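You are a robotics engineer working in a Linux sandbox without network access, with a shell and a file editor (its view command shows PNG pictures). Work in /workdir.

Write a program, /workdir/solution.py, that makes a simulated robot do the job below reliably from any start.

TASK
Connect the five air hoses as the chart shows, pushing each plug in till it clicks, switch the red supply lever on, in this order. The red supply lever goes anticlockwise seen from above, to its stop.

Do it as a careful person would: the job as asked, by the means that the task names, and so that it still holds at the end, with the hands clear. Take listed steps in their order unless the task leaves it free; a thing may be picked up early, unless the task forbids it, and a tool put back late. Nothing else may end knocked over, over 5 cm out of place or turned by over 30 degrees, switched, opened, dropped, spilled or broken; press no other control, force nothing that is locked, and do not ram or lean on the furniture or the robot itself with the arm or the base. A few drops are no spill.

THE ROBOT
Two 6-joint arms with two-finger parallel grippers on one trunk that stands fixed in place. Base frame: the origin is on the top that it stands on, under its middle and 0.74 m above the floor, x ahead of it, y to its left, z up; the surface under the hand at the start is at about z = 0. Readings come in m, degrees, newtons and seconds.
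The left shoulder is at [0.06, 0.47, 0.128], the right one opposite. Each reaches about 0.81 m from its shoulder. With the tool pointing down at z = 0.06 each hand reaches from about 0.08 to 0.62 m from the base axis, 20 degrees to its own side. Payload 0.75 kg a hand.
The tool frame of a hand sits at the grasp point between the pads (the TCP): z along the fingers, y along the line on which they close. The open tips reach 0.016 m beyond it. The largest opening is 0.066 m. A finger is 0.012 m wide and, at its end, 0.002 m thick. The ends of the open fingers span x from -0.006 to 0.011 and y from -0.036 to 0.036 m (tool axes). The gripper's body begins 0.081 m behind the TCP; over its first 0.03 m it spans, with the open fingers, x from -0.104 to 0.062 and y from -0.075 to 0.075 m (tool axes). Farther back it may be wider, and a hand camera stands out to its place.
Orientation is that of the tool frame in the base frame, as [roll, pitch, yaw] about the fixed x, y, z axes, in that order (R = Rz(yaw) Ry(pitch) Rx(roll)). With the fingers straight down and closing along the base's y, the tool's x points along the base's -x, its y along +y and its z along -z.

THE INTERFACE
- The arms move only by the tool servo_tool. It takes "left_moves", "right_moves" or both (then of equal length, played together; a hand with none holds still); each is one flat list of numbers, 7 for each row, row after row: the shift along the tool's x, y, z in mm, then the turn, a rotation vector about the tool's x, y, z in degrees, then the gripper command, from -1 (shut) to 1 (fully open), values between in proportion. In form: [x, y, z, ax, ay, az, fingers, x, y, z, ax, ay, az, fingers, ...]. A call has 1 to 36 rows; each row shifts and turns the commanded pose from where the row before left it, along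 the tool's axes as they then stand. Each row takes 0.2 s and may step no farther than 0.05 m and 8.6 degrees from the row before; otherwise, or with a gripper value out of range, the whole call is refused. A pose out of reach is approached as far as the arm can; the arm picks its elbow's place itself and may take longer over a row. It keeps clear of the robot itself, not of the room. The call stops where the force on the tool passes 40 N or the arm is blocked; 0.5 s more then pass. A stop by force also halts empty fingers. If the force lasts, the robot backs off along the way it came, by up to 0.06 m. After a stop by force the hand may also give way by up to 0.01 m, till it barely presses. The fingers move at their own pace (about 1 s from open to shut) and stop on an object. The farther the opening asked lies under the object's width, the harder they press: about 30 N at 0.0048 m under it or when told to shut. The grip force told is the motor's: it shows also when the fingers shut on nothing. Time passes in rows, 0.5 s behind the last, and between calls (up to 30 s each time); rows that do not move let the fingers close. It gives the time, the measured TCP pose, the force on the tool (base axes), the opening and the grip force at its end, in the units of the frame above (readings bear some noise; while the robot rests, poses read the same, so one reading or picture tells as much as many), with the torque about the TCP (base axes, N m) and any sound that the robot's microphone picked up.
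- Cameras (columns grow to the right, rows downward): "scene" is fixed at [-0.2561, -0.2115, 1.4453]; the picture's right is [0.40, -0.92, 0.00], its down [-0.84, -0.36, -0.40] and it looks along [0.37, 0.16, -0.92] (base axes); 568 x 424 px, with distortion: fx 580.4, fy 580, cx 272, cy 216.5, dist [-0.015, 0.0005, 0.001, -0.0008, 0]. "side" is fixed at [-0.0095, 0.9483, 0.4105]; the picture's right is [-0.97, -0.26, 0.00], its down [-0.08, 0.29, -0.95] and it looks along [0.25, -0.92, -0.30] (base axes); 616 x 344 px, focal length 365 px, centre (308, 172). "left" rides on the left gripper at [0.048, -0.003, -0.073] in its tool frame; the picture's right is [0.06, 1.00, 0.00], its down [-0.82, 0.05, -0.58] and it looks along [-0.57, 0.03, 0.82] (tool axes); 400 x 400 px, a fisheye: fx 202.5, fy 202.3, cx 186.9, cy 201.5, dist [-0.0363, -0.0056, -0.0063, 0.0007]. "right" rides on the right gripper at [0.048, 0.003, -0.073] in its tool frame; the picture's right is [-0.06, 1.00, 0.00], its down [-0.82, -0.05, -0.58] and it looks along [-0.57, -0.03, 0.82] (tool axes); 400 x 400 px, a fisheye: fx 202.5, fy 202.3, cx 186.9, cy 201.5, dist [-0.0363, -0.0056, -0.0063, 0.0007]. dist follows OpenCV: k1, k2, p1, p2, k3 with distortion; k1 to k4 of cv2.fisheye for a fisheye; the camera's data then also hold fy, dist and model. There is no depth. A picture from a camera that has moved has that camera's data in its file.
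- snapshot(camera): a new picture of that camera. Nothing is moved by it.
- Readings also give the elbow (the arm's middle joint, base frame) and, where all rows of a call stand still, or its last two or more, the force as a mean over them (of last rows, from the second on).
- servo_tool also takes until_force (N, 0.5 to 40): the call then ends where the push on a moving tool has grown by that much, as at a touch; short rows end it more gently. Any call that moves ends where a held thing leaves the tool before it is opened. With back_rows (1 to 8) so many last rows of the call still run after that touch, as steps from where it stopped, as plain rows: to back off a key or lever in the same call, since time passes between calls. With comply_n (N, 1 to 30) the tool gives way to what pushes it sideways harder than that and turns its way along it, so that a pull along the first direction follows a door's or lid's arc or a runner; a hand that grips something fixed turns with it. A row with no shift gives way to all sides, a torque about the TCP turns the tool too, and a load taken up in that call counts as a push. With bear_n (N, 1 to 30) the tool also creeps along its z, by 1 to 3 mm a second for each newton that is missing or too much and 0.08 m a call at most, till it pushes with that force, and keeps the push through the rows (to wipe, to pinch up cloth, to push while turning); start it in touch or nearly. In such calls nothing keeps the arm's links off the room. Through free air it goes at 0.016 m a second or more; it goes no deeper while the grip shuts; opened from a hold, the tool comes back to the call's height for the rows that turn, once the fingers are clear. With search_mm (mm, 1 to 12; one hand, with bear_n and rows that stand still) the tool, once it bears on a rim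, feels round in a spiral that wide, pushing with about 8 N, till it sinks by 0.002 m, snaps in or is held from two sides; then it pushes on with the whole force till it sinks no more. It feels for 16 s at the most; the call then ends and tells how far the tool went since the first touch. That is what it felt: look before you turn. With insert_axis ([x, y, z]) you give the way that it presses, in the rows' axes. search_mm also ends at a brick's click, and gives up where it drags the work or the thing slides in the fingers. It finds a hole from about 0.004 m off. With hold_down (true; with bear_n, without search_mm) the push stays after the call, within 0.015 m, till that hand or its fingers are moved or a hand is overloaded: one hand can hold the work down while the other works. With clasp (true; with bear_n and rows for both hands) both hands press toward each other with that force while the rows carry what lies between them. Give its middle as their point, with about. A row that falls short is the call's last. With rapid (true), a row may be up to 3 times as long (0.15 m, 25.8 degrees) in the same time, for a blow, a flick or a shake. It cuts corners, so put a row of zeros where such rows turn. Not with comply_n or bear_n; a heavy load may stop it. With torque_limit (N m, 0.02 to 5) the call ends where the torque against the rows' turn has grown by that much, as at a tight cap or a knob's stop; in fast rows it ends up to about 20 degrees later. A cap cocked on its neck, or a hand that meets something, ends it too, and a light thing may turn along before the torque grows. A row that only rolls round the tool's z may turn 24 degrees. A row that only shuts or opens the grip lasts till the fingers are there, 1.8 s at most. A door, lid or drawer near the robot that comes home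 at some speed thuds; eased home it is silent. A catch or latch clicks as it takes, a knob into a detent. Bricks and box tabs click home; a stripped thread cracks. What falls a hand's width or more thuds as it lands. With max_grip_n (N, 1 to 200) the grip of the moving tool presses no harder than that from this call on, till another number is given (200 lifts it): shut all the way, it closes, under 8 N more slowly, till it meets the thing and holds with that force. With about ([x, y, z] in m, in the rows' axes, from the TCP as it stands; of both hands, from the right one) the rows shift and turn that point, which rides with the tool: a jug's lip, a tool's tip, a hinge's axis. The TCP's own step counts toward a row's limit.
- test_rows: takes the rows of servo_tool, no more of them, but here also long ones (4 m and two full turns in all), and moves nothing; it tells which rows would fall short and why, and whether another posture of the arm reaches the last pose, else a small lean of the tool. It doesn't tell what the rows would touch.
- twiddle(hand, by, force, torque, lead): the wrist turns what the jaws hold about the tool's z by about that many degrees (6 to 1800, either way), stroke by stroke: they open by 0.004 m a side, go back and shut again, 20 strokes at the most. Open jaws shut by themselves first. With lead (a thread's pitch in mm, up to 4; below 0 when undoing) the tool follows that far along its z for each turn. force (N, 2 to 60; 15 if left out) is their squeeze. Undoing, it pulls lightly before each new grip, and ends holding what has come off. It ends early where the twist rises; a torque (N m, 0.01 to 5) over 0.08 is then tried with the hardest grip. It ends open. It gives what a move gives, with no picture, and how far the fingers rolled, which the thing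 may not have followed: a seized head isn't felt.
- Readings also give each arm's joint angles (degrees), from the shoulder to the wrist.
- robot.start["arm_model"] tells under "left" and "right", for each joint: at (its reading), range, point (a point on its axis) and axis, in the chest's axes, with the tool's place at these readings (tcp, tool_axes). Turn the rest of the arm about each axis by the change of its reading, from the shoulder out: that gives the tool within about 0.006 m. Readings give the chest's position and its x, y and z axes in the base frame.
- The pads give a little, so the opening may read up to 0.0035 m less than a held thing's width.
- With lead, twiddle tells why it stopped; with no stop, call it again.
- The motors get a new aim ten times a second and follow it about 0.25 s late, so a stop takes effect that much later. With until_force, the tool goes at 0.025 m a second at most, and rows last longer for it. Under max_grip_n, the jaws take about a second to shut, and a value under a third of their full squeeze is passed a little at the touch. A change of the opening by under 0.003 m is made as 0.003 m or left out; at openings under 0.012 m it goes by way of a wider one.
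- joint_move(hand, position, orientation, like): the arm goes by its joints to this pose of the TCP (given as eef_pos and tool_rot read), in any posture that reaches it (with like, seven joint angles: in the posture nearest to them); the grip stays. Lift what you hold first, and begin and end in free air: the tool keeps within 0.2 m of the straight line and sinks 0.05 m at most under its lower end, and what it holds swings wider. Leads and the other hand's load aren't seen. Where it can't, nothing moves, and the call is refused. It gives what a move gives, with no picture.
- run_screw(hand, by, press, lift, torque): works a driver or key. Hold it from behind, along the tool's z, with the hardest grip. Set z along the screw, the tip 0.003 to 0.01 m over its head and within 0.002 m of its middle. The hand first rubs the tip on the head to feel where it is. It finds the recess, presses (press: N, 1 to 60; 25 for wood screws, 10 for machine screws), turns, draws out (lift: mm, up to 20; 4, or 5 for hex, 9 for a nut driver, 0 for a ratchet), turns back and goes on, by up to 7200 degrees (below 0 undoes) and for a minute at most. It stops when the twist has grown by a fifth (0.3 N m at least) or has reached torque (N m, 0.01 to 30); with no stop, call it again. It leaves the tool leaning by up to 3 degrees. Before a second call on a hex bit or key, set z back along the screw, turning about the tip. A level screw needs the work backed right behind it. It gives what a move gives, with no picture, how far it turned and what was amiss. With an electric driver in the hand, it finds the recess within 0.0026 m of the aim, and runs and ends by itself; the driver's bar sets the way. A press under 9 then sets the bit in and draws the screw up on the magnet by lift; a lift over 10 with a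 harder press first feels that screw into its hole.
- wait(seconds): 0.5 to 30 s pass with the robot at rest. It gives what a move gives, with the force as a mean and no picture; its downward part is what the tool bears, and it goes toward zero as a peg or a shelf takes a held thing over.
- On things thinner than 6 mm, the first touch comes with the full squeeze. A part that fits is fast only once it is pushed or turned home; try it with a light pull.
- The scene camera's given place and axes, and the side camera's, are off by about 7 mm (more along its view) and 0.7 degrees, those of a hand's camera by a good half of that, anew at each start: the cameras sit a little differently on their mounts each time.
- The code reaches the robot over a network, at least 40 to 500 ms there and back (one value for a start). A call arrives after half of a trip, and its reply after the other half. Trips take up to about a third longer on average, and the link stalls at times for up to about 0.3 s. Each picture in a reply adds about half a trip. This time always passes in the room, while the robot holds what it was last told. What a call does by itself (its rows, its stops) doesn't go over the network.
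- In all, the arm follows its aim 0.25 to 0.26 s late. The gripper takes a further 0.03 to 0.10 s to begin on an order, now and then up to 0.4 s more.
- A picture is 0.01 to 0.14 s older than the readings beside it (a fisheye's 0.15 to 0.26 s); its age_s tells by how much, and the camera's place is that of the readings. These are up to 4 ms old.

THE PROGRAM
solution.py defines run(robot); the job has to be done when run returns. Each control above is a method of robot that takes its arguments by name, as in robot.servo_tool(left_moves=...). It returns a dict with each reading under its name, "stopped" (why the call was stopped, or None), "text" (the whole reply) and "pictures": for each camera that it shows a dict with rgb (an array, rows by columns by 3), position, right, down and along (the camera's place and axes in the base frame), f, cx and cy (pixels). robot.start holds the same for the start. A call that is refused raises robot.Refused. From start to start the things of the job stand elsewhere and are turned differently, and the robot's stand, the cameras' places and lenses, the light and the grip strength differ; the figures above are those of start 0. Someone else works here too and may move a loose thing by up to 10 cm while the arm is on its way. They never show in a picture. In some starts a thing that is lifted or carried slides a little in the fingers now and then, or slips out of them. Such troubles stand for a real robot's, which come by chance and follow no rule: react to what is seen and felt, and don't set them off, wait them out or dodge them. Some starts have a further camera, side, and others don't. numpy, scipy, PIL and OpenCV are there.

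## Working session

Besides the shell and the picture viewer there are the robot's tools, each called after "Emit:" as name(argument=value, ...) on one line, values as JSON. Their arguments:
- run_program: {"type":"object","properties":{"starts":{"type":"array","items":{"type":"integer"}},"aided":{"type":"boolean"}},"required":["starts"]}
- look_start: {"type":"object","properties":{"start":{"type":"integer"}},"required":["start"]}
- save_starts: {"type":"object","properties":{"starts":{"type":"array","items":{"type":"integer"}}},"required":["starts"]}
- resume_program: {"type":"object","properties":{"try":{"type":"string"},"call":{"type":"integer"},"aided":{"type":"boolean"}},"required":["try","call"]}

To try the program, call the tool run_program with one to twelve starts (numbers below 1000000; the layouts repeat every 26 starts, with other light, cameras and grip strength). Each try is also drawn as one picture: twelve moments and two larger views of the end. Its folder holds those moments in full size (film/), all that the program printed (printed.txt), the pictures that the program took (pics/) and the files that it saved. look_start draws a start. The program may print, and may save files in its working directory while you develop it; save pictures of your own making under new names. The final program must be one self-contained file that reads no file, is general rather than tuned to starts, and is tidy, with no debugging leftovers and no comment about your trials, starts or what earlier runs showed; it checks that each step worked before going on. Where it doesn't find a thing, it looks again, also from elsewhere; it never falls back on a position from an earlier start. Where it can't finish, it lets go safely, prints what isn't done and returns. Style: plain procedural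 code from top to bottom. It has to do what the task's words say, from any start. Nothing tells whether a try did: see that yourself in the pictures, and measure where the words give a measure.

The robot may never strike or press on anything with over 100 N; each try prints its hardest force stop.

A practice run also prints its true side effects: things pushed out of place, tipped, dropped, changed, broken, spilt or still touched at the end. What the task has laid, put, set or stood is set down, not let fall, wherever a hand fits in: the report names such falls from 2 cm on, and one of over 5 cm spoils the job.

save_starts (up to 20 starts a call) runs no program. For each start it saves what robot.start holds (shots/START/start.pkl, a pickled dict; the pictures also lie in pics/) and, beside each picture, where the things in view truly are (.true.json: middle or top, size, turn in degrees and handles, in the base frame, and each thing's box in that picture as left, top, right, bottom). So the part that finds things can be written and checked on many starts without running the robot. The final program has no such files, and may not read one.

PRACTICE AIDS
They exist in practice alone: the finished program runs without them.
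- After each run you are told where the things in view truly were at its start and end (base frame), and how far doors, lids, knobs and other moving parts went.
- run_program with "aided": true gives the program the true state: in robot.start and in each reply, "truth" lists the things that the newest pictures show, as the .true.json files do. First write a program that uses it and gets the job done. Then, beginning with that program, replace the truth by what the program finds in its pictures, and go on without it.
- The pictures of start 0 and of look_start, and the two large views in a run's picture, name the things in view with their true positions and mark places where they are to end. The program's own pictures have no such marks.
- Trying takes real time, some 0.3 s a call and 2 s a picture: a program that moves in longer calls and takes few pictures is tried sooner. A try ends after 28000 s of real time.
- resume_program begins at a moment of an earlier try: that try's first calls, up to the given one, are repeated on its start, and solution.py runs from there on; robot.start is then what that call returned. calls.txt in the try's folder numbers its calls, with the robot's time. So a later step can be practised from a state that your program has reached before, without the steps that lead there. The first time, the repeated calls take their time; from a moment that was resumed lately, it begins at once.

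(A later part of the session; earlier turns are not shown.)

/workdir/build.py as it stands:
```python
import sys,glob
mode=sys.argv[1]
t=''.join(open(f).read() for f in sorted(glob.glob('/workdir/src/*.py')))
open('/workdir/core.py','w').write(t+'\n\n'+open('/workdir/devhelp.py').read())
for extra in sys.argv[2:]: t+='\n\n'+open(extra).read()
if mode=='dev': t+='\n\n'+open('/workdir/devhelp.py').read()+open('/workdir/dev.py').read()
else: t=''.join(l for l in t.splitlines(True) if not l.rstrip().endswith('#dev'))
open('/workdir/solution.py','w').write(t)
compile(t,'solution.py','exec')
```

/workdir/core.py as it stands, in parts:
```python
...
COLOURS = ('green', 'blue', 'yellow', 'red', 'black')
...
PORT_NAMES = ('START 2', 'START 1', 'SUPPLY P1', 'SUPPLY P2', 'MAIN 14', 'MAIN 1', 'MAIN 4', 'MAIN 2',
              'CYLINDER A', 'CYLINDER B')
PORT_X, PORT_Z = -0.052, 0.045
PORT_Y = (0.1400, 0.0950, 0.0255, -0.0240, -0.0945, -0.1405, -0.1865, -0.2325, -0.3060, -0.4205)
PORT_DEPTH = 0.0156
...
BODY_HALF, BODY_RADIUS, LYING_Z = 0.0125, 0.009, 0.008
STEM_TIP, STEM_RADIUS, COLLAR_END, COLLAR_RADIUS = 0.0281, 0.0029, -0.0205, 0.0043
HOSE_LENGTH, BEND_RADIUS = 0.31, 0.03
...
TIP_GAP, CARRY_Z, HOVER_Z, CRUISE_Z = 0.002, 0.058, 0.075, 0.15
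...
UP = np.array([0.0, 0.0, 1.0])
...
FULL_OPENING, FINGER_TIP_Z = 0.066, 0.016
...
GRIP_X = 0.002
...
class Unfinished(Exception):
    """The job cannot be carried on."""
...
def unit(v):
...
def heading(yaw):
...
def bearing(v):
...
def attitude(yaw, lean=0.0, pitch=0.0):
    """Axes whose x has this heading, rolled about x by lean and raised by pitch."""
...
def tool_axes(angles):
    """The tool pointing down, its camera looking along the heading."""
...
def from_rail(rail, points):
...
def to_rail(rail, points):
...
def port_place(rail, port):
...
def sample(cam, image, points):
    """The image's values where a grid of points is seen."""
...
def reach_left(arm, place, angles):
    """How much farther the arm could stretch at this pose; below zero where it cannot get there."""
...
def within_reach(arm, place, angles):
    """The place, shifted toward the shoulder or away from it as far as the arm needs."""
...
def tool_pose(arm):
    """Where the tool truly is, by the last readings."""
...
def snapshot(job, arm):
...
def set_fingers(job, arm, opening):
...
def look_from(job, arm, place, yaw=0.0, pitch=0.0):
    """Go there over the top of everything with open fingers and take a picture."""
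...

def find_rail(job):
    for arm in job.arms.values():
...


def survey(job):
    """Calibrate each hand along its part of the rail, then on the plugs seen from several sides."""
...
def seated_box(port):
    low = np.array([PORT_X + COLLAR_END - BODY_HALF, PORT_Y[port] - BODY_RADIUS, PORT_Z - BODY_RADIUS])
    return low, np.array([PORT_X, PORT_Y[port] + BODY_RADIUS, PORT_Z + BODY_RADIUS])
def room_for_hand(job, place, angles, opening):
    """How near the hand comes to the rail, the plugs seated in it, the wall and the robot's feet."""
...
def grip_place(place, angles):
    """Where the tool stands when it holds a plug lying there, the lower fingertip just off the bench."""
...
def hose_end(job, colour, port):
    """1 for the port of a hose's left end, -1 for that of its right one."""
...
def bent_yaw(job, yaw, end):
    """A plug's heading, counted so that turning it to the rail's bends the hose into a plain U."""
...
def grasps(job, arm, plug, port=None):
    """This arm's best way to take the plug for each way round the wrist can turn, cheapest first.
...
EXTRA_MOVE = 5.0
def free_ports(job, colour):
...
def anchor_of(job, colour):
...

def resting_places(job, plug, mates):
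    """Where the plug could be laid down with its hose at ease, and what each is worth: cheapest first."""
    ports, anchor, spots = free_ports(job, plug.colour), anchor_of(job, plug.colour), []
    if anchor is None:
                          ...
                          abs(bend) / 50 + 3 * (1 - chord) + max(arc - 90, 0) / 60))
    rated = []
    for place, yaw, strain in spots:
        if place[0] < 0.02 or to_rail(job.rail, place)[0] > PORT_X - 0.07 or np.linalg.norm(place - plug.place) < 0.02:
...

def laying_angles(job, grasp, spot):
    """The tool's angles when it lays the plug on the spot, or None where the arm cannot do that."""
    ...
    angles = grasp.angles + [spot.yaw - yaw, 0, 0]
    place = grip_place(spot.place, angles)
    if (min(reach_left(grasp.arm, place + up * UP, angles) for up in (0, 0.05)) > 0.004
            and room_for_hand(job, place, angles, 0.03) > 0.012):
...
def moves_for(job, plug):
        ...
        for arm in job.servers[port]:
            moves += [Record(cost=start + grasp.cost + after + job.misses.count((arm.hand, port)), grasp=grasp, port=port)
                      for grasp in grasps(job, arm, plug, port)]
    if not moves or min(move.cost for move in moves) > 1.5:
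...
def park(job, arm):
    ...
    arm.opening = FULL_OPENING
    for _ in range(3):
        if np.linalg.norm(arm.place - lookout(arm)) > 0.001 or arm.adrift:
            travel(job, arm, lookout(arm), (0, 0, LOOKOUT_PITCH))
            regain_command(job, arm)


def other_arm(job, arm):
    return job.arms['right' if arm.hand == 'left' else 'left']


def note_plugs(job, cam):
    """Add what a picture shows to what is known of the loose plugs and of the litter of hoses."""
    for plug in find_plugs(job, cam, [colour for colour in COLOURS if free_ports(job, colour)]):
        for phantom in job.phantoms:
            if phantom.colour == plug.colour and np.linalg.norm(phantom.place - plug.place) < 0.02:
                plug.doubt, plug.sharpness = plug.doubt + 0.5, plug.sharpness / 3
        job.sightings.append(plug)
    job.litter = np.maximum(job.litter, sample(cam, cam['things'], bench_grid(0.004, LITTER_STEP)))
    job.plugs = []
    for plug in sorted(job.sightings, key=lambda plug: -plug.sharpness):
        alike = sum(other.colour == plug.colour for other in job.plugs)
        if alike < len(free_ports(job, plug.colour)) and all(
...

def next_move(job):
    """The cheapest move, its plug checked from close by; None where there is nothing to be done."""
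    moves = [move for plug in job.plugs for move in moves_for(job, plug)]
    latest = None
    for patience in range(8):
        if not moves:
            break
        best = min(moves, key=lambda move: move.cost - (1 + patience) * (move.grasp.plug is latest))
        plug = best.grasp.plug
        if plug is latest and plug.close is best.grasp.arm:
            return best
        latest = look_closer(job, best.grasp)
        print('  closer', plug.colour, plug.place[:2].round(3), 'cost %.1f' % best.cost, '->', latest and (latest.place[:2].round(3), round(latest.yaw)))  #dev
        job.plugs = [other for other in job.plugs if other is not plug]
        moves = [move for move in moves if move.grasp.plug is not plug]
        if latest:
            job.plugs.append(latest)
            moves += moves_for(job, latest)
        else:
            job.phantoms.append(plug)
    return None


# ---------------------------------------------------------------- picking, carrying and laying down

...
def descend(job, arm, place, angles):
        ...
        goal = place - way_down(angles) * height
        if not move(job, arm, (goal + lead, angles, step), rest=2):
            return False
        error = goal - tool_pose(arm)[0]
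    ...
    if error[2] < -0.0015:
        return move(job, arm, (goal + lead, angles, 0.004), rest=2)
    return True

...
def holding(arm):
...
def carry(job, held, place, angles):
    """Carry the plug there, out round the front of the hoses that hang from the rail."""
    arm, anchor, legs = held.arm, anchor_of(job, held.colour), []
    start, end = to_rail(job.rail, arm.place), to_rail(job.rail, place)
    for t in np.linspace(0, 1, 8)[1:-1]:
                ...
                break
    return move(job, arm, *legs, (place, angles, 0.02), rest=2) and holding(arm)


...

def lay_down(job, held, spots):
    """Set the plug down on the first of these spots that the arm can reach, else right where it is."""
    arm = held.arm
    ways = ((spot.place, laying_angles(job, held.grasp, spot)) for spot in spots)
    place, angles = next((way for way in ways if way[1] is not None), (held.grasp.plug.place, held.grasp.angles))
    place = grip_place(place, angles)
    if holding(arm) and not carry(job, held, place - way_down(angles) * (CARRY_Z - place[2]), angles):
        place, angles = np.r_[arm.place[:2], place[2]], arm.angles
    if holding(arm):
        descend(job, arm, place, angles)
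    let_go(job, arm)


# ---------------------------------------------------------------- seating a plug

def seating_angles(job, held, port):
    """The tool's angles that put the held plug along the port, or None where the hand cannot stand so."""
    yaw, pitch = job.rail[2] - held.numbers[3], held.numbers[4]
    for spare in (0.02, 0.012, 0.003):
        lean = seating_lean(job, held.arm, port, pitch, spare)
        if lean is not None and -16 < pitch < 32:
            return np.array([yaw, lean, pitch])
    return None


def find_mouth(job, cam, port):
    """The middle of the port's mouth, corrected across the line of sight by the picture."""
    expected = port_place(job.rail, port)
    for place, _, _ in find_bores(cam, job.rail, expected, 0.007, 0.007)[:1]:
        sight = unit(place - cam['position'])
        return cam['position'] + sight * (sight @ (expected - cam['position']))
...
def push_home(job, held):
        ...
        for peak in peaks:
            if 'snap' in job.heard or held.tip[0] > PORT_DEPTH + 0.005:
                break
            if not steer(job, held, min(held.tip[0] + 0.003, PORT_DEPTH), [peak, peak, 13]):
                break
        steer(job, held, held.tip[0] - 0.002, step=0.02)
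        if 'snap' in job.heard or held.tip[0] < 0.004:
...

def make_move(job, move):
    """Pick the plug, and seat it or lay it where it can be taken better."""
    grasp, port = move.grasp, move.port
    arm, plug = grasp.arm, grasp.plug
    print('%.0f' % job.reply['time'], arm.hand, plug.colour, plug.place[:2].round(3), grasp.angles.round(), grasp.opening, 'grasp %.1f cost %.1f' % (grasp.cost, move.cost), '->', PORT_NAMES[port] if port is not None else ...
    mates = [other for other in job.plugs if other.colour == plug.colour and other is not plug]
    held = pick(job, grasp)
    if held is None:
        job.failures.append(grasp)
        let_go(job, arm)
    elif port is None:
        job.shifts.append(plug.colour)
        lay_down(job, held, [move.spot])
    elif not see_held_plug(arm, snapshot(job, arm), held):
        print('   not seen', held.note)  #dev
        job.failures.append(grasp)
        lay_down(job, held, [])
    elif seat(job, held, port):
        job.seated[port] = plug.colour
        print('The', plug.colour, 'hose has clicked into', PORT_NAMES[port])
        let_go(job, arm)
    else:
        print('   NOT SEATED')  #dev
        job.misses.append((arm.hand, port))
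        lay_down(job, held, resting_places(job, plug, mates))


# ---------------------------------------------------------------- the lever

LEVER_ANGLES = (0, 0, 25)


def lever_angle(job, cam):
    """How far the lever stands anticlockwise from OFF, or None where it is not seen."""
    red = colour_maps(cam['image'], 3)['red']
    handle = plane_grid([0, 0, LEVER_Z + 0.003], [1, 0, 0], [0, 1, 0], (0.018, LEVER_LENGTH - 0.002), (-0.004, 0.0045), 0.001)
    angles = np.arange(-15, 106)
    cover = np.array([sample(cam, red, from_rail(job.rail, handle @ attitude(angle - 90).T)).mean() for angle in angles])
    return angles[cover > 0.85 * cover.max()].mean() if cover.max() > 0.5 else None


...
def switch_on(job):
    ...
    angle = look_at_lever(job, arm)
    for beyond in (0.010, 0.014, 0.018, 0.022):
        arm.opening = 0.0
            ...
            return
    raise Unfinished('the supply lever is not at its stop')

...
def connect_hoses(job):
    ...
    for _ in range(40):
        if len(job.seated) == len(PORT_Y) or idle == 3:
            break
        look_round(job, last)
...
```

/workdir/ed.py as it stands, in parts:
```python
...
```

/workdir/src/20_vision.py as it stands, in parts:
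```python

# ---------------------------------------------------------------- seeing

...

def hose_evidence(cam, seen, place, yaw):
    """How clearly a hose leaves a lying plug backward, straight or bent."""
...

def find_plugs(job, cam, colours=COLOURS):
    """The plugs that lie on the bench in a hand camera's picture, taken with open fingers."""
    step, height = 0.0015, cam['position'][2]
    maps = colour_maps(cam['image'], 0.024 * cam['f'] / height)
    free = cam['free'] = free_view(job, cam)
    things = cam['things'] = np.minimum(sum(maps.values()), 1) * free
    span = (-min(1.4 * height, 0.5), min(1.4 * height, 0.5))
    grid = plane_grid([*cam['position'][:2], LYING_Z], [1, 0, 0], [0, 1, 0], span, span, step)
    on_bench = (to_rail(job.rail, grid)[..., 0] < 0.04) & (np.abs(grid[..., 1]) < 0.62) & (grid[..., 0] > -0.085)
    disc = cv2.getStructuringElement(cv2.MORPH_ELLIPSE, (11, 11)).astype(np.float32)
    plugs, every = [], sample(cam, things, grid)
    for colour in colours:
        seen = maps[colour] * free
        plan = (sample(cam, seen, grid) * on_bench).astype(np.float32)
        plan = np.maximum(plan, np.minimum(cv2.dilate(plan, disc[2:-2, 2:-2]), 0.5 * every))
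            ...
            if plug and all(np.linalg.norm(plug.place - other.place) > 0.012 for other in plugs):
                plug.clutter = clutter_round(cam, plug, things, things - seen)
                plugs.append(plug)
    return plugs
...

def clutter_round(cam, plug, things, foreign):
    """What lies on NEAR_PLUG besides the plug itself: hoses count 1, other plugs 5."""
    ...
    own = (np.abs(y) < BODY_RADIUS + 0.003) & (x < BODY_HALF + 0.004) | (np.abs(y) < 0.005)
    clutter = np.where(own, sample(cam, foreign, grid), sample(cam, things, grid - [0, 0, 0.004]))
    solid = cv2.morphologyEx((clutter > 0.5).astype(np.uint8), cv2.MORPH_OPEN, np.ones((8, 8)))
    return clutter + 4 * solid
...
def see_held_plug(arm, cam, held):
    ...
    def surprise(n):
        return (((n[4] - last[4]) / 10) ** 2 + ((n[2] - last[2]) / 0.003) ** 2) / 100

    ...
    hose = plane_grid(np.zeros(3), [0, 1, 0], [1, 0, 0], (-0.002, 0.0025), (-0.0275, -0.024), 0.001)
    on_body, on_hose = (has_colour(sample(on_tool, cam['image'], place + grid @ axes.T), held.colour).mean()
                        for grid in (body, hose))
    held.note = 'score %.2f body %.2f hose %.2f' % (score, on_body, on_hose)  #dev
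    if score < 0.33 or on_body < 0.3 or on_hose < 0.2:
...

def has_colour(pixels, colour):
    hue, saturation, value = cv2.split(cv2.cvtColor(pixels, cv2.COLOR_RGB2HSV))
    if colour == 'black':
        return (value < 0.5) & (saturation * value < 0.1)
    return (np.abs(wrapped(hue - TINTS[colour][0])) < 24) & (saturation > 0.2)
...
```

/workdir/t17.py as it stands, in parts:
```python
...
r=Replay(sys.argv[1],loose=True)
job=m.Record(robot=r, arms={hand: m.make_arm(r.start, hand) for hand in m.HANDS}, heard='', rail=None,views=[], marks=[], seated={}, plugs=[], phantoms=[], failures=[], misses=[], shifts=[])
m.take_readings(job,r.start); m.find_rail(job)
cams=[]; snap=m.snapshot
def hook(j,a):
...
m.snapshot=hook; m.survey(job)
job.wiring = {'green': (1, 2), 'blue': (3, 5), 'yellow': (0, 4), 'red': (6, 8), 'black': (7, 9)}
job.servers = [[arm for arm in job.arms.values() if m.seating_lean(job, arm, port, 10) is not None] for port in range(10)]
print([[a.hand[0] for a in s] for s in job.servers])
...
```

```bash
cd /workdir && cat > t32.py <<'EOF'
from t31 import *
ims=[]
for s in (18,19,22,24,12):
    O=pickle.load(open(f'runs/017_start{s}/over.pkl','rb'))
    for c in O: print(test(c,s))
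    if s in (18,12): ims+=[cv2.resize(c['rgb'],(400,400)) for c in O]
save('a',grid(ims,4))
EOF
python3 t32.py
```

```text
18 rail [-35  32   0] chart none [0.28, 0.0, 139.0, 168.0, 271.0, 5.0]
18 rail [-13   7   0] chart none [0.0, 0.01, 141.0, 163.0, 285.0, 0.0]
18 rail [-12   4   2] chart ok [0.34, 0.0, 143.0, 166.0, 274.0, -5.0]
18 rail [-1  6  2] chart ok [0.31, 0.0, 141.0, 161.0, 278.0, -6.0]
19 rail [-7  7  0] chart ok [0.4, 0.0, 143.0, 236.0, 267.0, -16.0]
19 rail [-3 10  0] chart none [0.0, 0.0, 135.0, 226.0, 274.0, -11.0]
19 rail [-1 12  0] chart ok [0.25, 0.0, 135.0, 223.0, 271.0, -5.0]
19 rail [ 6 13  1] chart none [0.0, 0.0, 127.0, 218.0, 282.0, 0.0]
22 rail [-13  21  -1] chart ok [0.38, 0.02, 193.0, 166.0, 289.0, -6.0]
22 rail [-29  -4   0] chart none [0.01, 0.0, 154.0, 159.0, 292.0, 0.0]
22 rail [-17   2   0] chart ok [0.4, 0.0, 158.0, 154.0, 289.0, 0.0]
22 rail [-9  6  0] chart ok [0.4, 0.0, 154.0, 146.0, 289.0, 0.0]
24 rail [-25  12   0] chart none [0.18, 0.0, 138.0, 257.0, 278.0, -6.0]
24 rail [-7 -1  0] chart none [0.0, 0.0, 134.0, 255.0, 260.0, -21.0]
24 rail None chart ok [0.4, 0.0, 130.0, 251.0, 278.0, 6.0]
24 rail None chart ok [0.4, 0.0, 130.0, 251.0, 278.0, 6.0]
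12 rail [2 1 0] chart ok [0.4, 0.0, 142.0, 239.0, 278.0, -11.0]
12 rail [ 0 -2  0] chart none [0.0, 0.0, 70.0, 205.0, 231.0, -9.0]
12 rail None chart ok [0.21, 0.0, 135.0, 241.0, 285.0, -6.0]
12 rail None chart ok [0.4, 0.0, 129.0, 239.0, 289.0, 0.0]
```

View /workdir/v/a.png

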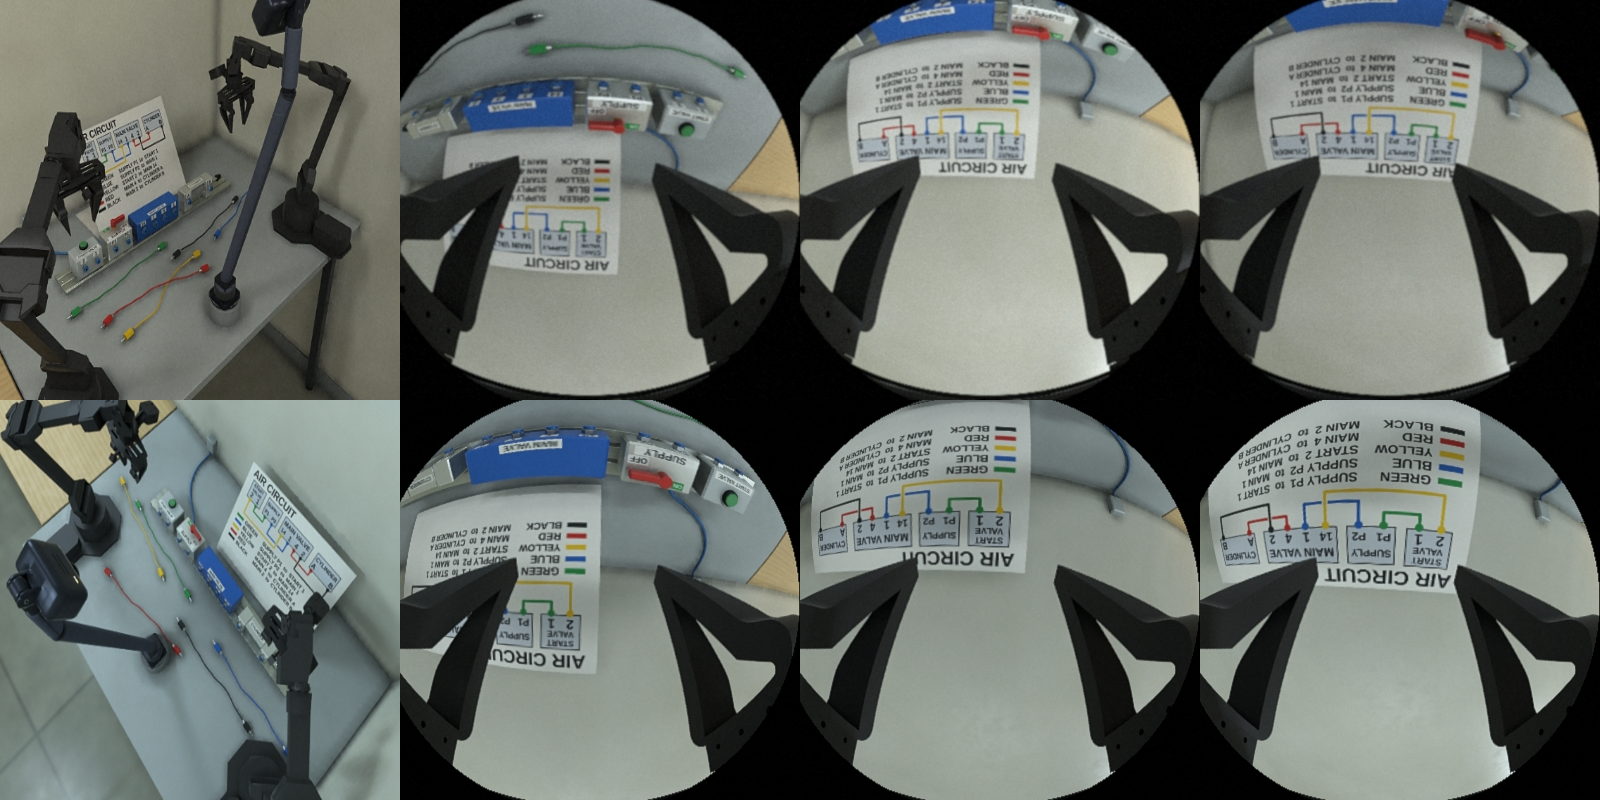

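```bash
cd /workdir && for s in 1 4; do grep -A11 "   lever [0-9-]" runs/016_start$s/dev.txt | grep -v pic | cut -c1-100; done; python3 - <<'EOF'
from util import *
import re
# force growth during descents and carries
D=[];C=[]
for s in (0,1,2,3,4,6,7,12):
    L=log('016_start%d'%s); f={'left':None,'right':None}
    for i,(n,k,o) in enumerate(L):
        if 'left_ft_force' not in o: continue
        for h in f:
            if h+'_moves' in k and f[h] is not None and not o['stopped']:
                p0,F0=f[h]; p,F=np.array(o[h+'_eef_pos']),np.array(o[h+'_ft_force']); d=p-p0
                if d[2]<-0.003 and p[2]<0.06 and np.linalg.norm(d[:2])<0.012 and np.linalg.norm(d)<0.035: D.append([*(F-F0),np.linalg.norm(F-F0)])
            f[h]=(np.array(o[h+'_eef_pos']),np.array(o[h+'_ft_force']))
D=np.array(D); print(len(D),np.percentile(D[:,2],[50,90,99,100]).round(1),np.percentile(D[:,3],[50,90,99,100]).round(1))
EOF
```

```text
   lever -3.0 [-0.6  2.   2.9]
    -3.0 [ 3.7 -2.7  1.9] [-4.8  6.6  0.3] None
    12.0 [ 5.6 -0.7  0.4] [-7.   6.6 -0.9] None
    27.0 [7.3 0.2 0.2] [-6.2  6.2 -0.8] None
    42.0 [ 7.2  1.5 -0.2] [-8.   6.8  0.5] None
    57.0 [ 9.9  4.1 -0.3] [-6.4  3.2  0.5] None
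    72.0 [ 6.7  3.8 -0.7] [-1.5 -1.5  2.5] None
    87.0 [5.7 5.7 2.7] [ 6.8 -8.7  3.5] None
    90 [6.3 7.5 2.8] [ 5.6 -8.5 -1.1] None
    90 [ 7.9 13.6  1.9] [ 11.4 -16.7  -1.5] None
   lever now 88.5
   lever -2.5 [-1.3  0.3  3.3]
    -2.5 [ 4.4 -2.   1.7] [-5.8  6.   0.1] None
    12.5 [ 6.7 -1.5  1.2] [-7.9  8.7 -2.2] None
    27.5 [7.8 0.5 0.5] [-8.5  8.6 -0.3] None
    42.5 [9.9 2.1 0.6] [-9.7  6.7 -1.7] None
    57.5 [10.5  3.1 -0.7] [-7.4  3.8  0. ] None
    72.5 [ 6.7  2.6 -0.8] [-0.7 -0.2  2.8] None
    87.5 [5.  5.5 0.9] [ 6.  -7.9  3.7] None
    90 [5.4 7.  0.8] [ 6.9 -9.8  3.4] None
    90 [ 5.3 11.7  0.5] [ 11.8 -15.1   0.2] None
   lever now 92.5
388 [ 0.5  5.7 14.1 15.8] [ 1.8 13.6 27.1 33.4]
```

```bash
cd /workdir && python3 - <<'EOF'
from util import *
L=log('016_start12')
for i in list(range(440,458))+[463,464,465,466,467]:
    n,k,o=L[i]
    if 'right_eef_pos' in o and ('right_moves' in k or n=='joint_move'): print(i,n[:5],len(k.get('right_moves',[]))//7,np.round(o['right_eef_pos'],3),np.round(o['right_tool_rot']),o['right_ft_force'],o['right_gripper_width'],bool(o['stopped']))
print(L[441][2]['stopped'])
EOF
ls runs/016_start12/film | head -20
```

```text
440 servo 16 [ 0.177 -0.028  0.062] [ 178.   12. -152.] [2.5, 0.9, -1.7] 0.017 True
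441 servo 23 [ 0.178 -0.029  0.067] [ 176.   15. -168.] [3.6, 2.2, -3.2] 0.017 True
442 servo 4 [ 0.176 -0.027  0.05 ] [ 176.   14. -168.] [3.1, 6.9, 3.1] 0.017 False
443 servo 5 [ 0.178 -0.026  0.03 ] [ 175.   15. -168.] [5.0, 10.7, 5.5] 0.017 False
444 servo 5 [ 0.18  -0.026  0.024] [ 175.   15. -168.] [5.6, 12.0, 7.0] 0.017 False
445 servo 3 [ 0.181 -0.027  0.022] [ 175.   15. -168.] [6.2, 16.1, 6.4] 0.017 False
446 servo 1 [ 0.182 -0.027  0.022] [ 175.   16. -167.] [7.3, 17.8, 6.5] 0.0263 False
447 servo 5 [ 0.18  -0.033  0.051] [ 177.   15. -168.] [6.9, 15.5, -6.4] 0.0266 False
448 servo 13 [ 0.184 -0.017  0.094] [ 176.   16. -163.] [4.5, 13.6, -4.4] 0.0644 True
450 servo 14 [ 0.187 -0.011  0.111] [ 177.   15. -160.] [4.8, 9.7, -12.5] 0.0636 True
451 joint 0 [ 0.187 -0.01   0.104] [ 178.   15. -159.] [1.9, 2.4, -5.7] 0.0648 False
452 servo 13 [ 0.187 -0.013  0.107] [ 180.   12. -155.] [1.9, 2.6, -6.9] 0.0648 True
453 joint 0 [ 0.188 -0.012  0.102] [-180.   12. -155.] [1.4, 6.4, -1.2] 0.0651 False
454 servo 13 [ 0.187 -0.014  0.107] [-178.    9. -151.] [-0.2, 0.1, -5.9] 0.0648 True
455 joint 0 [ 0.186 -0.012  0.102] [-178.    9. -150.] [1.2, 5.3, -0.8] 0.0651 False
463 joint 0 [ 0.187 -0.02   0.13 ] [ 179.    4. -146.] [0.7, 3.4, -2.5] 0.0622 False
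467 joint 0 [ 0.187 -0.019  0.129] [ 179.    4. -146.] [2.0, 4.6, -2.2] 0.0622 False
stopped in row 5 (right hand): the force on the tool passed its limit at 50 N (the readings are from after the stop); the commanded pose is now the measured one
00_0s.png
01_34s.png
02_95s.png
03_132s.png
04_187s.png
05_292s.png
06_405s.png
07_622s.png
08_730s.png
09_854s.png
10_1053s.png
11_1192s.png
```

```bash
cd /workdir && cat > e4.py <<'EOF'
from ed import *
# ---- vision
sub(V,"(((n[4] - last[4]) / 10) ** 2 + ((n[2] - last[2]) / 0.003) ** 2)","(((n[4] - last[4]) / 10) ** 2 + ((n[2] - last[2]) / 0.004) ** 2)")
sub(V,'''    on_body, on_hose = (has_colour(sample(on_tool, cam['image'], place + grid @ axes.T), held.colour).mean()
                        for grid in (body, hose))
''','''    on_body, on_hose = (has_colour(sample(on_tool, cam['image'], place + grid @ axes.T), held.colour, glint).mean()
                        for grid, glint in ((body, 0.95), (hose, 0.5)))
''')
sub(V,'''def has_colour(pixels, colour):
''','''def has_colour(pixels, colour, glint):
    """Which pixels have this colour. Black may glint up to that share of the bench's lightness."""
''')
sub(V,"return (value < 0.5) & (saturation * value < 0.1)","return (value < glint) & (saturation * value < 0.13)")
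between(V,'def hose_evidence','def find_plugs','''def arcs(lengths, bends):
    """Points on arcs that leave the origin along x: a row for each bend (radians a metre)."""
    length, bend = np.meshgrid(lengths, bends)
    return np.stack([length * np.sinc(bend * length / np.pi), bend * length ** 2 / 2, 0 * length], -1)


def hose_evidence(cam, seen, place, yaw):
    """How clearly a hose leaves a lying plug backward, straight or bent."""
    local = arcs(np.arange(0.005, 0.035, 0.002), np.arange(-30.0, 30.1, 2.5)) - [COLLAR_END, 0, 0.002]
    return max(sample(cam, seen, place + (local + [0, side, 0]) @ attitude(yaw + 180).T).mean(1).max()
               for side in (-0.002, 0, 0.002))


def trace_hose(cam, plug):
    """Follow the hose back from a lying plug as far as it is seen: records of length, place and heading."""
    bends, sides = np.arange(-45.0, 45.1, 2.5), np.arange(-0.002, 0.0021, 0.001)
    ahead = arcs(np.arange(0.002, 0.031, 0.002), bends) + np.outer(sides, [0, 1, 0])[:, None, None]
    place, yaw, trace = plug.place + COLLAR_END * heading(plug.yaw) - 0.003 * UP, plug.yaw + 180, []
    for length in np.arange(0.01, 0.21, 0.01):
        points = place + ahead @ attitude(yaw).T
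        cover = np.array([sample(cam, cam['maps'][plug.colour], layer).mean(1) for layer in points])
        side, bend = np.unravel_index((cover - np.abs(bends) / 600 - np.abs(sides)[:, None] * 20).argmax(), cover.shape)
        if cover[side, bend] < 0.35:
            break
        stretch = points[side, bend, None, :5]
        place, yaw = stretch[0, -1], yaw + np.degrees(bends[bend] * 0.01)
        under = [colour for colour in COLOURS if colour != plug.colour and (
            sample(cam, cam['maps'][colour], stretch) - sample(cam, cam['maps'][plug.colour], stretch)).max() > 0.5]
        trace.append(Record(colour=plug.colour, length=length, place=place, yaw=yaw + 180, cam=cam, under=under))
    return trace


''')
sub(V,'''    maps = colour_maps(cam['image'], 0.024 * cam['f'] / height)
    free = cam['free'] = free_view(job, cam)
    things = cam['things'] = np.minimum(sum(maps.values()), 1) * free
''','''    cam['free'] = free_view(job, cam)
    cam['maps'] = {colour: seen * cam['free'] for colour, seen in colour_maps(cam['image'], 0.024 * cam['f'] / height).items()}
    cam['things'] = np.minimum(sum(cam['maps'].values()), 1)
''')
sub(V,"plugs, every = [], sample(cam, things, grid)","plugs, every = [], sample(cam, cam['things'], grid)")
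sub(V,"        seen = maps[colour] * free\n","        seen = cam['maps'][colour]\n")
sub(V,"                plug.clutter = clutter_round(cam, plug, things, things - seen)\n","                plug.clutter, plug.hose = clutter_round(cam, plug), trace_hose(cam, plug)\n")
sub(V,"def clutter_round(cam, plug, things, foreign):","def clutter_round(cam, plug):")
sub(V,"    clutter = np.where(own, sample(cam, foreign, grid), sample(cam, things, grid - [0, 0, 0.004]))\n",
"""    foreign = sample(cam, cam['things'] - cam['maps'][plug.colour], grid)
    clutter = np.where(own, foreign, sample(cam, cam['things'], grid - [0, 0, 0.004]))
""")
sub(V,"def has_colour(",'''def standing_out(job, cam, port):
    """How far the plug in this port stands out beyond its seat, or None where no such plug is there."""
    colour, axes = job.seated[port], attitude(job.rail[2])
    seat = port_place(job.rail, port) + (PORT_DEPTH - STEM_TIP) * axes[:, 0]
    shifts = plane_grid(np.zeros(3), axes[:, 0], axes[:, 1], (-0.013, 0.0031, ), (-0.004, 0.0041), 0.0008).reshape(-1, 3)
    steps = np.diag([0.0005, 0.0005, 0, 2.0, 6.0])[[0, 1, 3, 4]]
    score, numbers = fit_plug(cam, lambda n: (n[:3], attitude(n[3], n[4])),
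                              [np.r_[seat, job.rail[2], roll] for roll in range(0, 60, 12)], shifts, steps, lambda n: 0)
    body = plane_grid(np.zeros(3), [1, 0, 0], [0, 1, 0], (-0.007, 0.0075), (-0.004, 0.0045), 0.002)
    filled = has_colour(sample(cam, cam['image'], numbers[:3] + body @ axes.T), colour, 0.7).mean()
    standing_out.note = 'score %.2f filled %.2f side %.1f' % (score, filled, 1000 * (numbers[:3] - seat) @ axes[:, 1])  #dev
    return (seat - numbers[:3]) @ axes[:, 0] if score > 0.3 and filled > 0.4 else None


def has_colour(''')
sub(V,"(-0.013, 0.0031, )","(-0.013, 0.0031)")

# ---- bearings
between(C,'def find_rail','def survey','''def get_bearings(job):
    """Find the rail roughly and read the chart, from as many places as it takes."""
    for arm in job.arms.values():
        move(job, arm, ([0.27, 0.31 * arm.side, 0.33], (0, 0, 0), 0.045))
    cams = [dict(job.robot.snapshot(camera='scene')['pictures']['scene'])]
    cams[0]['image'] = balanced(cams[0]['rgb'])
    views = [((0.3, 0.08, 0.28), 25), ((0.33, 0.05, 0.33), 50), ((0.34, 0.0, 0.27), 60), ((0.27, 0.08, 0.25), 35),
             ((0.36, 0.08, 0.36), 45), ((0.33, 0.0, 0.3), 55), ((0.3, 0.05, 0.2), 65)]
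    while True:
        if job.rail is None:
            job.rail = find_main_valve(cams[-1])
        if job.rail is not None:
            job.wiring = next(filter(None, (read_chart(cam, job.rail) for cam in cams)), None)
        if job.wiring or not views:
            break
        arm, (place, pitch) = job.arms['left'], views.pop(0)
        cams.append(look_from(job, arm, within_reach(arm, np.array(place), (0, 0, pitch)), 0, pitch))
    if not job.wiring:
        raise Unfinished('the valve rail was not found' if job.rail is None else 'the chart could not be read')
    print('The chart says:', ', '.join('%s %s to %s' % (colour, PORT_NAMES[first], PORT_NAMES[second])
                                       for colour, (first, second) in job.wiring.items()))


''')

# ---- planning
sub(P,'''    low = np.array([PORT_X + COLLAR_END - BODY_HALF, PORT_Y''','''    """Round a seated plug and the stiff first stretch of its hose."""
    low = np.array([PORT_X + COLLAR_END - BODY_HALF - 0.012, PORT_Y''')
between(P,'def resting_places','    ports, anchor, spots','''def at_rail_foot(job, port, place, far):
    """Whether the place is so near this port that a plug seated there would be in the way of the hand."""
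    x, y, _ = to_rail(job.rail, place)
    return x > PORT_X - far and abs(y - PORT_Y[port]) < far - 0.03


def spot_cost(job, plug, mates, spot):
    """What speaks against leaving the plug on this spot."""
    place = spot.place
    if place[0] < 0.02 or to_rail(job.rail, place)[0] > PORT_X - 0.07 or np.linalg.norm(place - plug.place) < 0.02:
        return np.inf
    others = np.array([np.linalg.norm(other.place - place) for other in job.plugs if other is not plug])
    ends = [spot] + [dragged(mate, place) for mate in mates]
    return (EXTRA_MOVE * prospects(job, ends, free_ports(job, plug.colour))
            + 8 * litter_at(job, place) + 8 * np.exp(-(others / 0.04) ** 2).sum()
            + 2.5 * any(under_loop(job, colour, place) for colour in COLOURS if not free_ports(job, colour))
            + 2 * np.linalg.norm(place - plug.place))


def resting_places(job, plug, mates):
    """Where the plug could be laid down with its hose at ease, and what each is worth: cheapest first."""
''')
between(P,'    rated = []\n','def laying_angles','''    spots = [Record(place=place, yaw=yaw, colour=plug.colour, cost=strain) for place, yaw, strain in spots]
    for spot in spots:
        spot.cost += spot_cost(job, plug, mates, spot)
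    return sorted((spot for spot in spots if spot.cost < np.inf), key=lambda spot: spot.cost)


''')
between(P,'    place = grip_place(spot.place, angles)\n    if (min(',None,'''    return angles if fits_at(job, grasp.arm, grip_place(spot.place, angles), angles) else None


def fits_at(job, arm, place, angles):
    """Whether the hand can stand there and rise from there."""
    return (min(reach_left(arm, place + up * UP, angles) for up in (0, 0.05)) > 0.004
            and room_for_hand(job, place, angles, 0.03) > 0.012)


def pinned_length(job, plug):
    """How far behind the plug a connected hose lies over its hose, within a hand's width; else zero."""
    return max([point.length for point in plug.hose[:6] for colour in point.under if not free_ports(job, colour)] + [0])


def seatings(job, plug, mates):
    """Moves that take the plug to a port."""
    ports, others = free_ports(job, plug.colour), [other for other in job.plugs if other is not plug]
    for port in ports:
        if len(ports) == 1:
            after = -1.0 + 4.0 * sum(under_loop(job, plug.colour, other.place) for other in others)
        else:
            end, left = hose_end(job, plug.colour, port), [dragged(mate, *way_to_port(job, port)) for mate in mates]
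            after = (EXTRA_MOVE * prospects(job, left, [other for other in ports if other != port])
                     + 7.0 * any(at_rail_foot(job, port, mate.place, 0.15) for mate in left)
                     + max(-20 - end * bent_yaw(job, plug.yaw, end), 0) / 15)
        after += 4.0 * sum(at_rail_foot(job, port, other.place, 0.1) for other in others)
        for arm in job.servers[port]:
            for grasp in grasps(job, arm, plug, port):
                yield Record(kind='seat', grasp=grasp, port=port, cost=after + job.misses.count((arm.hand, port)))


def shiftings(job, plug, mates):
    """Moves that lay the plug where it can be taken better."""
    spots = resting_places(job, plug, mates)
    for arm in job.arms.values():
        near = [spot for spot in spots if np.linalg.norm((spot.place - arm.shoulder)[:2]) < 0.6]
        for grasp in grasps(job, arm, plug):
            spot = next((spot for spot in near if laying_angles(job, grasp, spot) is not None), None)
            if spot:
                yield Record(kind='shift', grasp=grasp, spot=spot, cost=EXTRA_MOVE - 1.5 + spot.cost)


def tuggings(job, plug, mates):
    """Moves that draw the plug out into the open by its hose."""
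    anchor, pinned = anchor_of(job, plug.colour), pinned_length(job, plug)
    for pinch in [point for point in plug.hose[1::2] if point.length > pinned + 0.025]:
        pinch.clutter, pulls = clutter_round(pinch.cam, pinch), []
        for way, far in product(range(-100, 101, 20), (0.07, 0.11, 0.15)):
            end = pinch.place + far * heading(job.rail[2] + 180 + way)
            back, trailing = plug.place - end, pinch.length - COLLAR_END
            if np.linalg.norm(back) > trailing + 0.04 and (
                    anchor is None or np.linalg.norm(end - anchor) < HOSE_LENGTH - pinch.length - 0.05):
                spot = Record(colour=plug.colour, place=end + trailing * unit(back), yaw=bearing(back))
                pulls.append((spot_cost(job, plug, mates, spot) + abs(way) / 100, end - pinch.place))
        pulls = sorted((pull for pull in pulls if pull[0] < np.inf), key=lambda pull: pull[0])
        for grasp in [grasp for arm in job.arms.values() for grasp in grasps(job, arm, pinch)[:2]] if pulls else []:
            for cost, pull in pulls:
                if all(fits_at(job, grasp.arm, grasp.place + share * pull, grasp.angles) for share in (1, 0.6)):
                    yield Record(kind='tug', grasp=grasp, pull=pull, cost=EXTRA_MOVE + 2 + cost + 10 * pinch.length)
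                    break


def moves_for(job, plug):
    """What can be done with this plug: records with a kind, a grasp and a cost, which counts what is left to do."""
    mates = [other for other in job.plugs if other.colour == plug.colour and other is not plug]
    urgency = (EXTRA_MOVE * prospects(job, [plug] + mates, free_ports(job, plug.colour)) - 3 * plug.doubt
               + any(under_loop(job, colour, plug.place) for colour in COLOURS if colour != plug.colour))
    snagged = sum(colour == plug.colour and np.linalg.norm(place - plug.place) < 0.04 for colour, place in job.snags)
    lifting, again = 8.0 * (snagged + bool(pinned_length(job, plug))), job.shifts.count(plug.colour)
    moves = []
    for enough, kind, extra in ((1.5, seatings, lifting), (7.0, shiftings, lifting + again), (0, tuggings, again)):
        for move in kind(job, plug, mates):
            move.plug, move.mates = plug, mates
            move.cost += move.grasp.cost + extra - urgency
            moves.append(move)
        if any(move.cost < enough for move in moves):
            break
    return moves
''')

# ---- acting
between(A,'def next_move','# ------------------------------------------------------------','''def next_move(job):
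    """The cheapest move, its plug checked from close by; None where there is nothing to be done."""
    moves = [move for plug in job.plugs for move in moves_for(job, plug)]
    latest = None
    for patience in range(8):
        if not moves:
            break
        best = min(moves, key=lambda move: move.cost - (1 + patience) * (move.plug is latest))
        plug = best.plug
        if best.kind == 'tug' or plug is latest and plug.close is best.grasp.arm:
            return best
        latest = look_closer(job, best.grasp)
        print('  closer', plug.colour, plug.place[:2].round(3), 'cost %.1f' % best.cost, '->', latest and (latest.place[:2].round(3), round(latest.yaw)))  #dev
        job.plugs = [other for other in job.plugs if other is not plug]
        moves = [move for move in moves if move.plug is not plug]
        if latest:
            job.plugs.append(latest)
            moves += moves_for(job, latest)
        else:
            job.phantoms.append(plug)
    return None


''')
sub(A,"        if not move(job, arm, (goal + lead, angles, step), rest=2):\n","        if not move(job, arm, (goal + lead, angles, step), rest=1, until_force=25):\n")
sub(A,"        return move(job, arm, (goal + lead, angles, 0.004), rest=2)\n","        return move(job, arm, (goal + lead, angles, 0.004), rest=1, until_force=25)\n")
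sub(A,"grasp=grasp,\n                      numbers","grasp=grasp, caught=False,\n                      numbers")
sub(A,'''    """Carry the plug there, out round the front of the hoses that hang from the rail."""
    arm, anchor, legs = held.arm, anchor_of(job, held.colour), []
''','''    """Carry the plug there, out round the front of the hoses that hang from the rail. If it catches, go back."""
    arm, anchor = held.arm, anchor_of(job, held.colour)
    legs = [(arm.place, arm.angles, 0.025)]
''')
sub(A,'''    return move(job, arm, *legs, (place, angles, 0.02), rest=2) and holding(arm)
''','''    held.caught = not move(job, arm, *legs[1:], (place, angles, 0.02), rest=2)
    if held.caught:
        nearest = np.argmin([np.linalg.norm(leg[0] - arm.place) for leg in legs])
        move(job, arm, *legs[nearest::-1], rest=2)
    return holding(arm) and not held.caught
''')
between(A,'def lay_down','# -----------------------------------------------------------','''def lay_down(job, held, spots):
    """Set the plug down on the first of these spots that the arm can reach, else where it was taken."""
    arm = held.arm
    ways = ((spot.place, laying_angles(job, held.grasp, spot)) for spot in spots)
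    place, angles = next((way for way in ways if way[1] is not None), (held.grasp.plug.place, held.grasp.angles))
    place = grip_place(place, angles)
    above = place - way_down(angles) * (CARRY_Z - place[2])
    if holding(arm) and (held.caught or not carry(job, held, above, angles)):
        place, angles = arm.place + way_down(arm.angles) * (arm.place[2] - place[2]), arm.angles
    if holding(arm):
        descend(job, arm, place, angles)
    let_go(job, arm)


def tug(job, grasp, pull):
    """Pinch a hose and draw it along just above the bench. Tells whether that worked."""
    arm, angles, drawn = grasp.arm, grasp.angles, False
    arm.opening, low = grasp.opening, grasp.place - 0.0013 * UP
    if travel(job, arm, low - way_down(angles) * 0.05, angles) and descend(job, arm, low, angles):
        set_fingers(job, arm, 0.0)
        print('   pinch', mm(arm.width), mm(lowest_tip(arm)), arm.force)  #dev
        if 0.0015 < arm.width < 0.009:
            legs = [(arm.place + share * pull + height * UP, angles, 0.01)
                    for share, height in ((0.05, 0.02), (0.2, 0.032), (0.85, 0.032), (1, 0.008))]
            drawn = move(job, arm, *legs, rest=1, until_force=30)
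    let_go(job, arm)
    return drawn


''')
sub(A,'''            if 'snap' in job.heard or held.tip[0] > PORT_DEPTH + 0.005:
                break
            if not steer(job, held, min(held.tip[0] + 0.003, PORT_DEPTH), [peak, peak, 13]):
                break
''','''            if 'snap' not in job.heard and holding(held.arm) and 0.004 < held.tip[0] < PORT_DEPTH + 0.005:
                steer(job, held, min(held.tip[0] + 0.003, PORT_DEPTH), [peak, peak, 13])
''')
between(A,'def make_move',None,'''def make_move(job, move):
    """Pick the plug and seat it, or bring it to where it can be taken better."""
    grasp, arm, plug = move.grasp, move.grasp.arm, move.plug
    print('%.0f' % job.reply['time'], arm.hand, plug.colour, plug.place[:2].round(3), grasp.angles.round(), grasp.opening, 'grasp %.1f cost %.1f' % (grasp.cost, move.cost), '->', PORT_NAMES[move.port] if move.kind == 'seat' else (move.spot.place[:2].round(3), round(move.spot.yaw)) if move.kind == 'shift' else ('TUG', grasp.place[:2].round(3), move.pull[:2].round(2)), 'PINNED' * bool(pinned_length(job, plug)))  #dev
    if move.kind != 'seat':
        job.shifts.append(plug.colour)
    if move.kind == 'tug':
        park(job, other_arm(job, arm))
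        if not tug(job, grasp, move.pull):
            job.failures.append(grasp)
        return
    held = pick(job, grasp)
    if held is None:
        job.failures.append(grasp)
        let_go(job, arm)
    elif move.kind == 'shift':
        lay_down(job, held, [move.spot])
    elif not see_held_plug(arm, snapshot(job, arm), held):
        print('   not seen', held.note)  #dev
        job.failures.append(grasp)
        lay_down(job, held, [])
    elif seat(job, held, move.port):
        job.seated[move.port] = plug.colour
        print('The', plug.colour, 'hose has clicked into', PORT_NAMES[move.port])
        let_go(job, arm)
    else:
        print('   NOT SEATED')  #dev
        job.misses.append((arm.hand, move.port))
        lay_down(job, held, resting_places(job, plug, move.mates))
    if held and held.caught:
        job.snags.append((plug.colour, plug.place))


# ---------------------------------------------------------------- checking the connections

def nearest_server(job, port):
    return min(job.servers[port], key=lambda arm: np.linalg.norm(port_place(job.rail, port) - arm.shoulder))


def inspect(job, port):
    """How far the plug stands out of this port, seen from just above it; None where the port is empty."""
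    arm, angles = nearest_server(job, port), (job.rail[2], 0, 0)
    park(job, other_arm(job, arm))
    arm.opening = FULL_OPENING
    for aside in (0.0, 0.025, -0.025):
        travel(job, arm, within_reach(arm, from_rail(job.rail, [PORT_X, PORT_Y[port] + aside, 0.115]), angles), angles)
        out = standing_out(job, snapshot(job, arm), port)
        print('   inspect', port, None if out is None else mm(out), standing_out.note)  #dev
        if out is not None:
            return out
    return None


def push_again(job, port, out):
    """Take a plug that stands out of its port by so much, and push it home."""
    arm = nearest_server(job, port)
    held = Record(arm=arm, numbers=np.array([GRIP_X, 0, 0.009, 0, 10, 0]), aim=port_place(job.rail, port),
                  tip=np.array([max(PORT_DEPTH - out, 0.005), 0, 0]))
    held.angles = seating_angles(job, held, port)
    place = held.aim + (PORT_DEPTH - out) * heading(job.rail[2]) - tool_axes(held.angles) @ tip_in_tool(held)
    arm.opening, job.heard = 0.03, ''
    if travel(job, arm, place + 0.05 * UP, held.angles) and descend(job, arm, place, held.angles):
        held.lead = arm.place - place
        set_fingers(job, arm, 0.0)
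        if holding(arm) and steer(job, held, held.tip[0] + 0.002, [8]):
            push_home(job, held)
    let_go(job, arm)


def check_connections(job):
    """Look at every seated plug; push home what has worked loose, and strike off what has come out."""
    for port in sorted(job.seated):
        out = inspect(job, port)
        for _ in range(2):
            if out is not None and out > 0.0022:
                push_again(job, port, out)
                out = inspect(job, port)
        if out is None:
            print('The', job.seated.pop(port), 'hose has come out of', PORT_NAMES[port])
        elif out > 0.004:
            raise Unfinished('the plug in %s does not go home; the supply lever is left off' % PORT_NAMES[port])
''')

# ---- lever
between(LV,"    for beyond in (0.010, 0.014","    raise Unfinished('the supply lever is not","""    for _ in range(3):
        arm.opening = 0.0
        travel(job, arm, behind(angle, 0.010, 0.04), angles)
        move(job, arm, (behind(angle, 0.010, 0.02), angles, 0.008), rest=2)
        lead = np.clip(behind(angle, 0.010, 0.02) - tool_pose(arm)[0], -0.008, 0.008) * UP
        move(job, arm, (behind(angle, 0.010) + lead, angles, 0.008), rest=2)
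        print('   lever', angle, mm(tool_pose(arm)[0] - behind(angle, 0.010)))  #dev
        strokes = [(now, 0.003) for now in np.arange(angle, 90, 15)] + [(90, past) for past in np.arange(0.005, 0.031, 0.005)]
        for now, past in strokes:
            before = tool_pose(arm)[0]
            through = move(job, arm, (behind(now, -past) + lead, angles, 0.004), rest=1)
            lead += np.clip(behind(now, -past) - tool_pose(arm)[0], -0.002, 0.002) * UP
            print('   ', now, past, mm(tool_pose(arm)[0] - before), arm.force, job.reply.get('heard'))  #dev
            if not through or past > 0.018 and (tool_pose(arm)[0] - before) @ heading(job.rail[2] + 90) < 0.0008:
                break
        move(job, arm, (behind(90, 0.008) + lead, angles, 0.008), (behind(90, 0.008, 0.05), angles, 0.015))
        angle = look_at_lever(job, arm)
        print('   lever now', angle)  #dev
        if angle > 86:
            return
""")

# ---- main
sub(M,'''        if len(job.seated) == len(PORT_Y) or idle == 3:
''','''        if len(job.seated) == len(PORT_Y):
            check_connections(job)
        if len(job.seated) == len(PORT_Y) or idle == 3:
''')
sub(M,"rail=None,\n                 views=[], marks=[], seated={}, plugs=[], phantoms=[], failures=[], misses=[], shifts=[])",
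      "rail=None,\n                 wiring=None, views=[], marks=[], seated={}, plugs=[], phantoms=[], failures=[], misses=[], shifts=[], snags=[])")
sub(M,"        find_rail(job)\n","        get_bearings(job)\n")
sub(M,"        job.wiring = {'green': (1, 2), 'blue': (3, 5), 'yellow': (0, 4), 'red': (6, 8), 'black': (7, 9)}\n","")
EOF
cp -r src src_016; python3 e4.py && python3 build.py dev && cat replay.py t17.py | head -60
```

```text
import pickle, numpy as np
class End(Exception): pass
class Replay:
    class Refused(Exception): pass
    def __init__(s, folder, stop=None, loose=False):
        s.log = pickle.load(open(f'/workdir/runs/{folder}/log.pkl','rb')); s.start = s.log[0][2]; s.i = 0; s.stop = stop or len(s.log); s.truth = s.start.get('truth'); s.loose=loose; s.last=s.start
    def __getattr__(s, name):
        def call(**k):
            s.i += 1
            if s.i >= s.stop: raise End('end of log')
            n, kk, out = s.log[s.i]
            if n != name:
                if s.loose and name!='snapshot': s.i-=1; return s.last
                if s.loose:
                    while s.log[s.i][0]!='snapshot': s.i+=1
                    n,kk,out=s.log[s.i]
                else: raise End(f'call {s.i}: {name} but log has {n}')
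            if n!='snapshot': s.last=out
            if out.get('truth'): s.truth = out['truth']
            return out
        return call
# offline check of the planner on the survey pictures of a logged run
from util import *; from replay import *; import core as m, sys, time
np.set_printoptions(precision=3,suppress=True,linewidth=200,legacy='1.25')
r=Replay(sys.argv[1],loose=True)
job=m.Record(robot=r, arms={hand: m.make_arm(r.start, hand) for hand in m.HANDS}, heard='', rail=None,views=[], marks=[], seated={}, plugs=[], phantoms=[], failures=[], misses=[], shifts=[])
m.take_readings(job,r.start); m.find_rail(job)
cams=[]; snap=m.snapshot
def hook(j,a):
    c=snap(j,a); cams.append(c); return c
m.snapshot=hook; m.survey(job)
job.wiring = {'green': (1, 2), 'blue': (3, 5), 'yellow': (0, 4), 'red': (6, 8), 'black': (7, 9)}
job.servers = [[arm for arm in job.arms.values() if m.seating_lean(job, arm, port, 10) is not None] for port in range(10)]
print([[a.hand[0] for a in s] for s in job.servers])
job.sightings, job.litter = [], np.zeros(m.bench_grid(0, m.LITTER_STEP).shape[:2])
for c in cams:
    if c['position'][2]>0.25: m.note_plugs(job,m.true_camera(job.arms[c['hand']],c))
for p in job.plugs:
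    t=time.process_time(); M=sorted(m.moves_for(job,p),key=lambda x:x.cost); t=time.process_time()-t
    print(p.colour,p.place[:2],round(p.yaw),'doubt %.2f'%p.doubt,'%.1fs'%t)
    for x in M[:2]: print('     %.1f'%x.cost,x.grasp.arm.hand,x.grasp.angles.round(),x.grasp.opening,'g %.1f'%x.grasp.cost,m.PORT_NAMES[x.port] if x.port is not None else (x.spot.place[:2],round(x.spot.yaw),round(x.spot.cost,1)))
```

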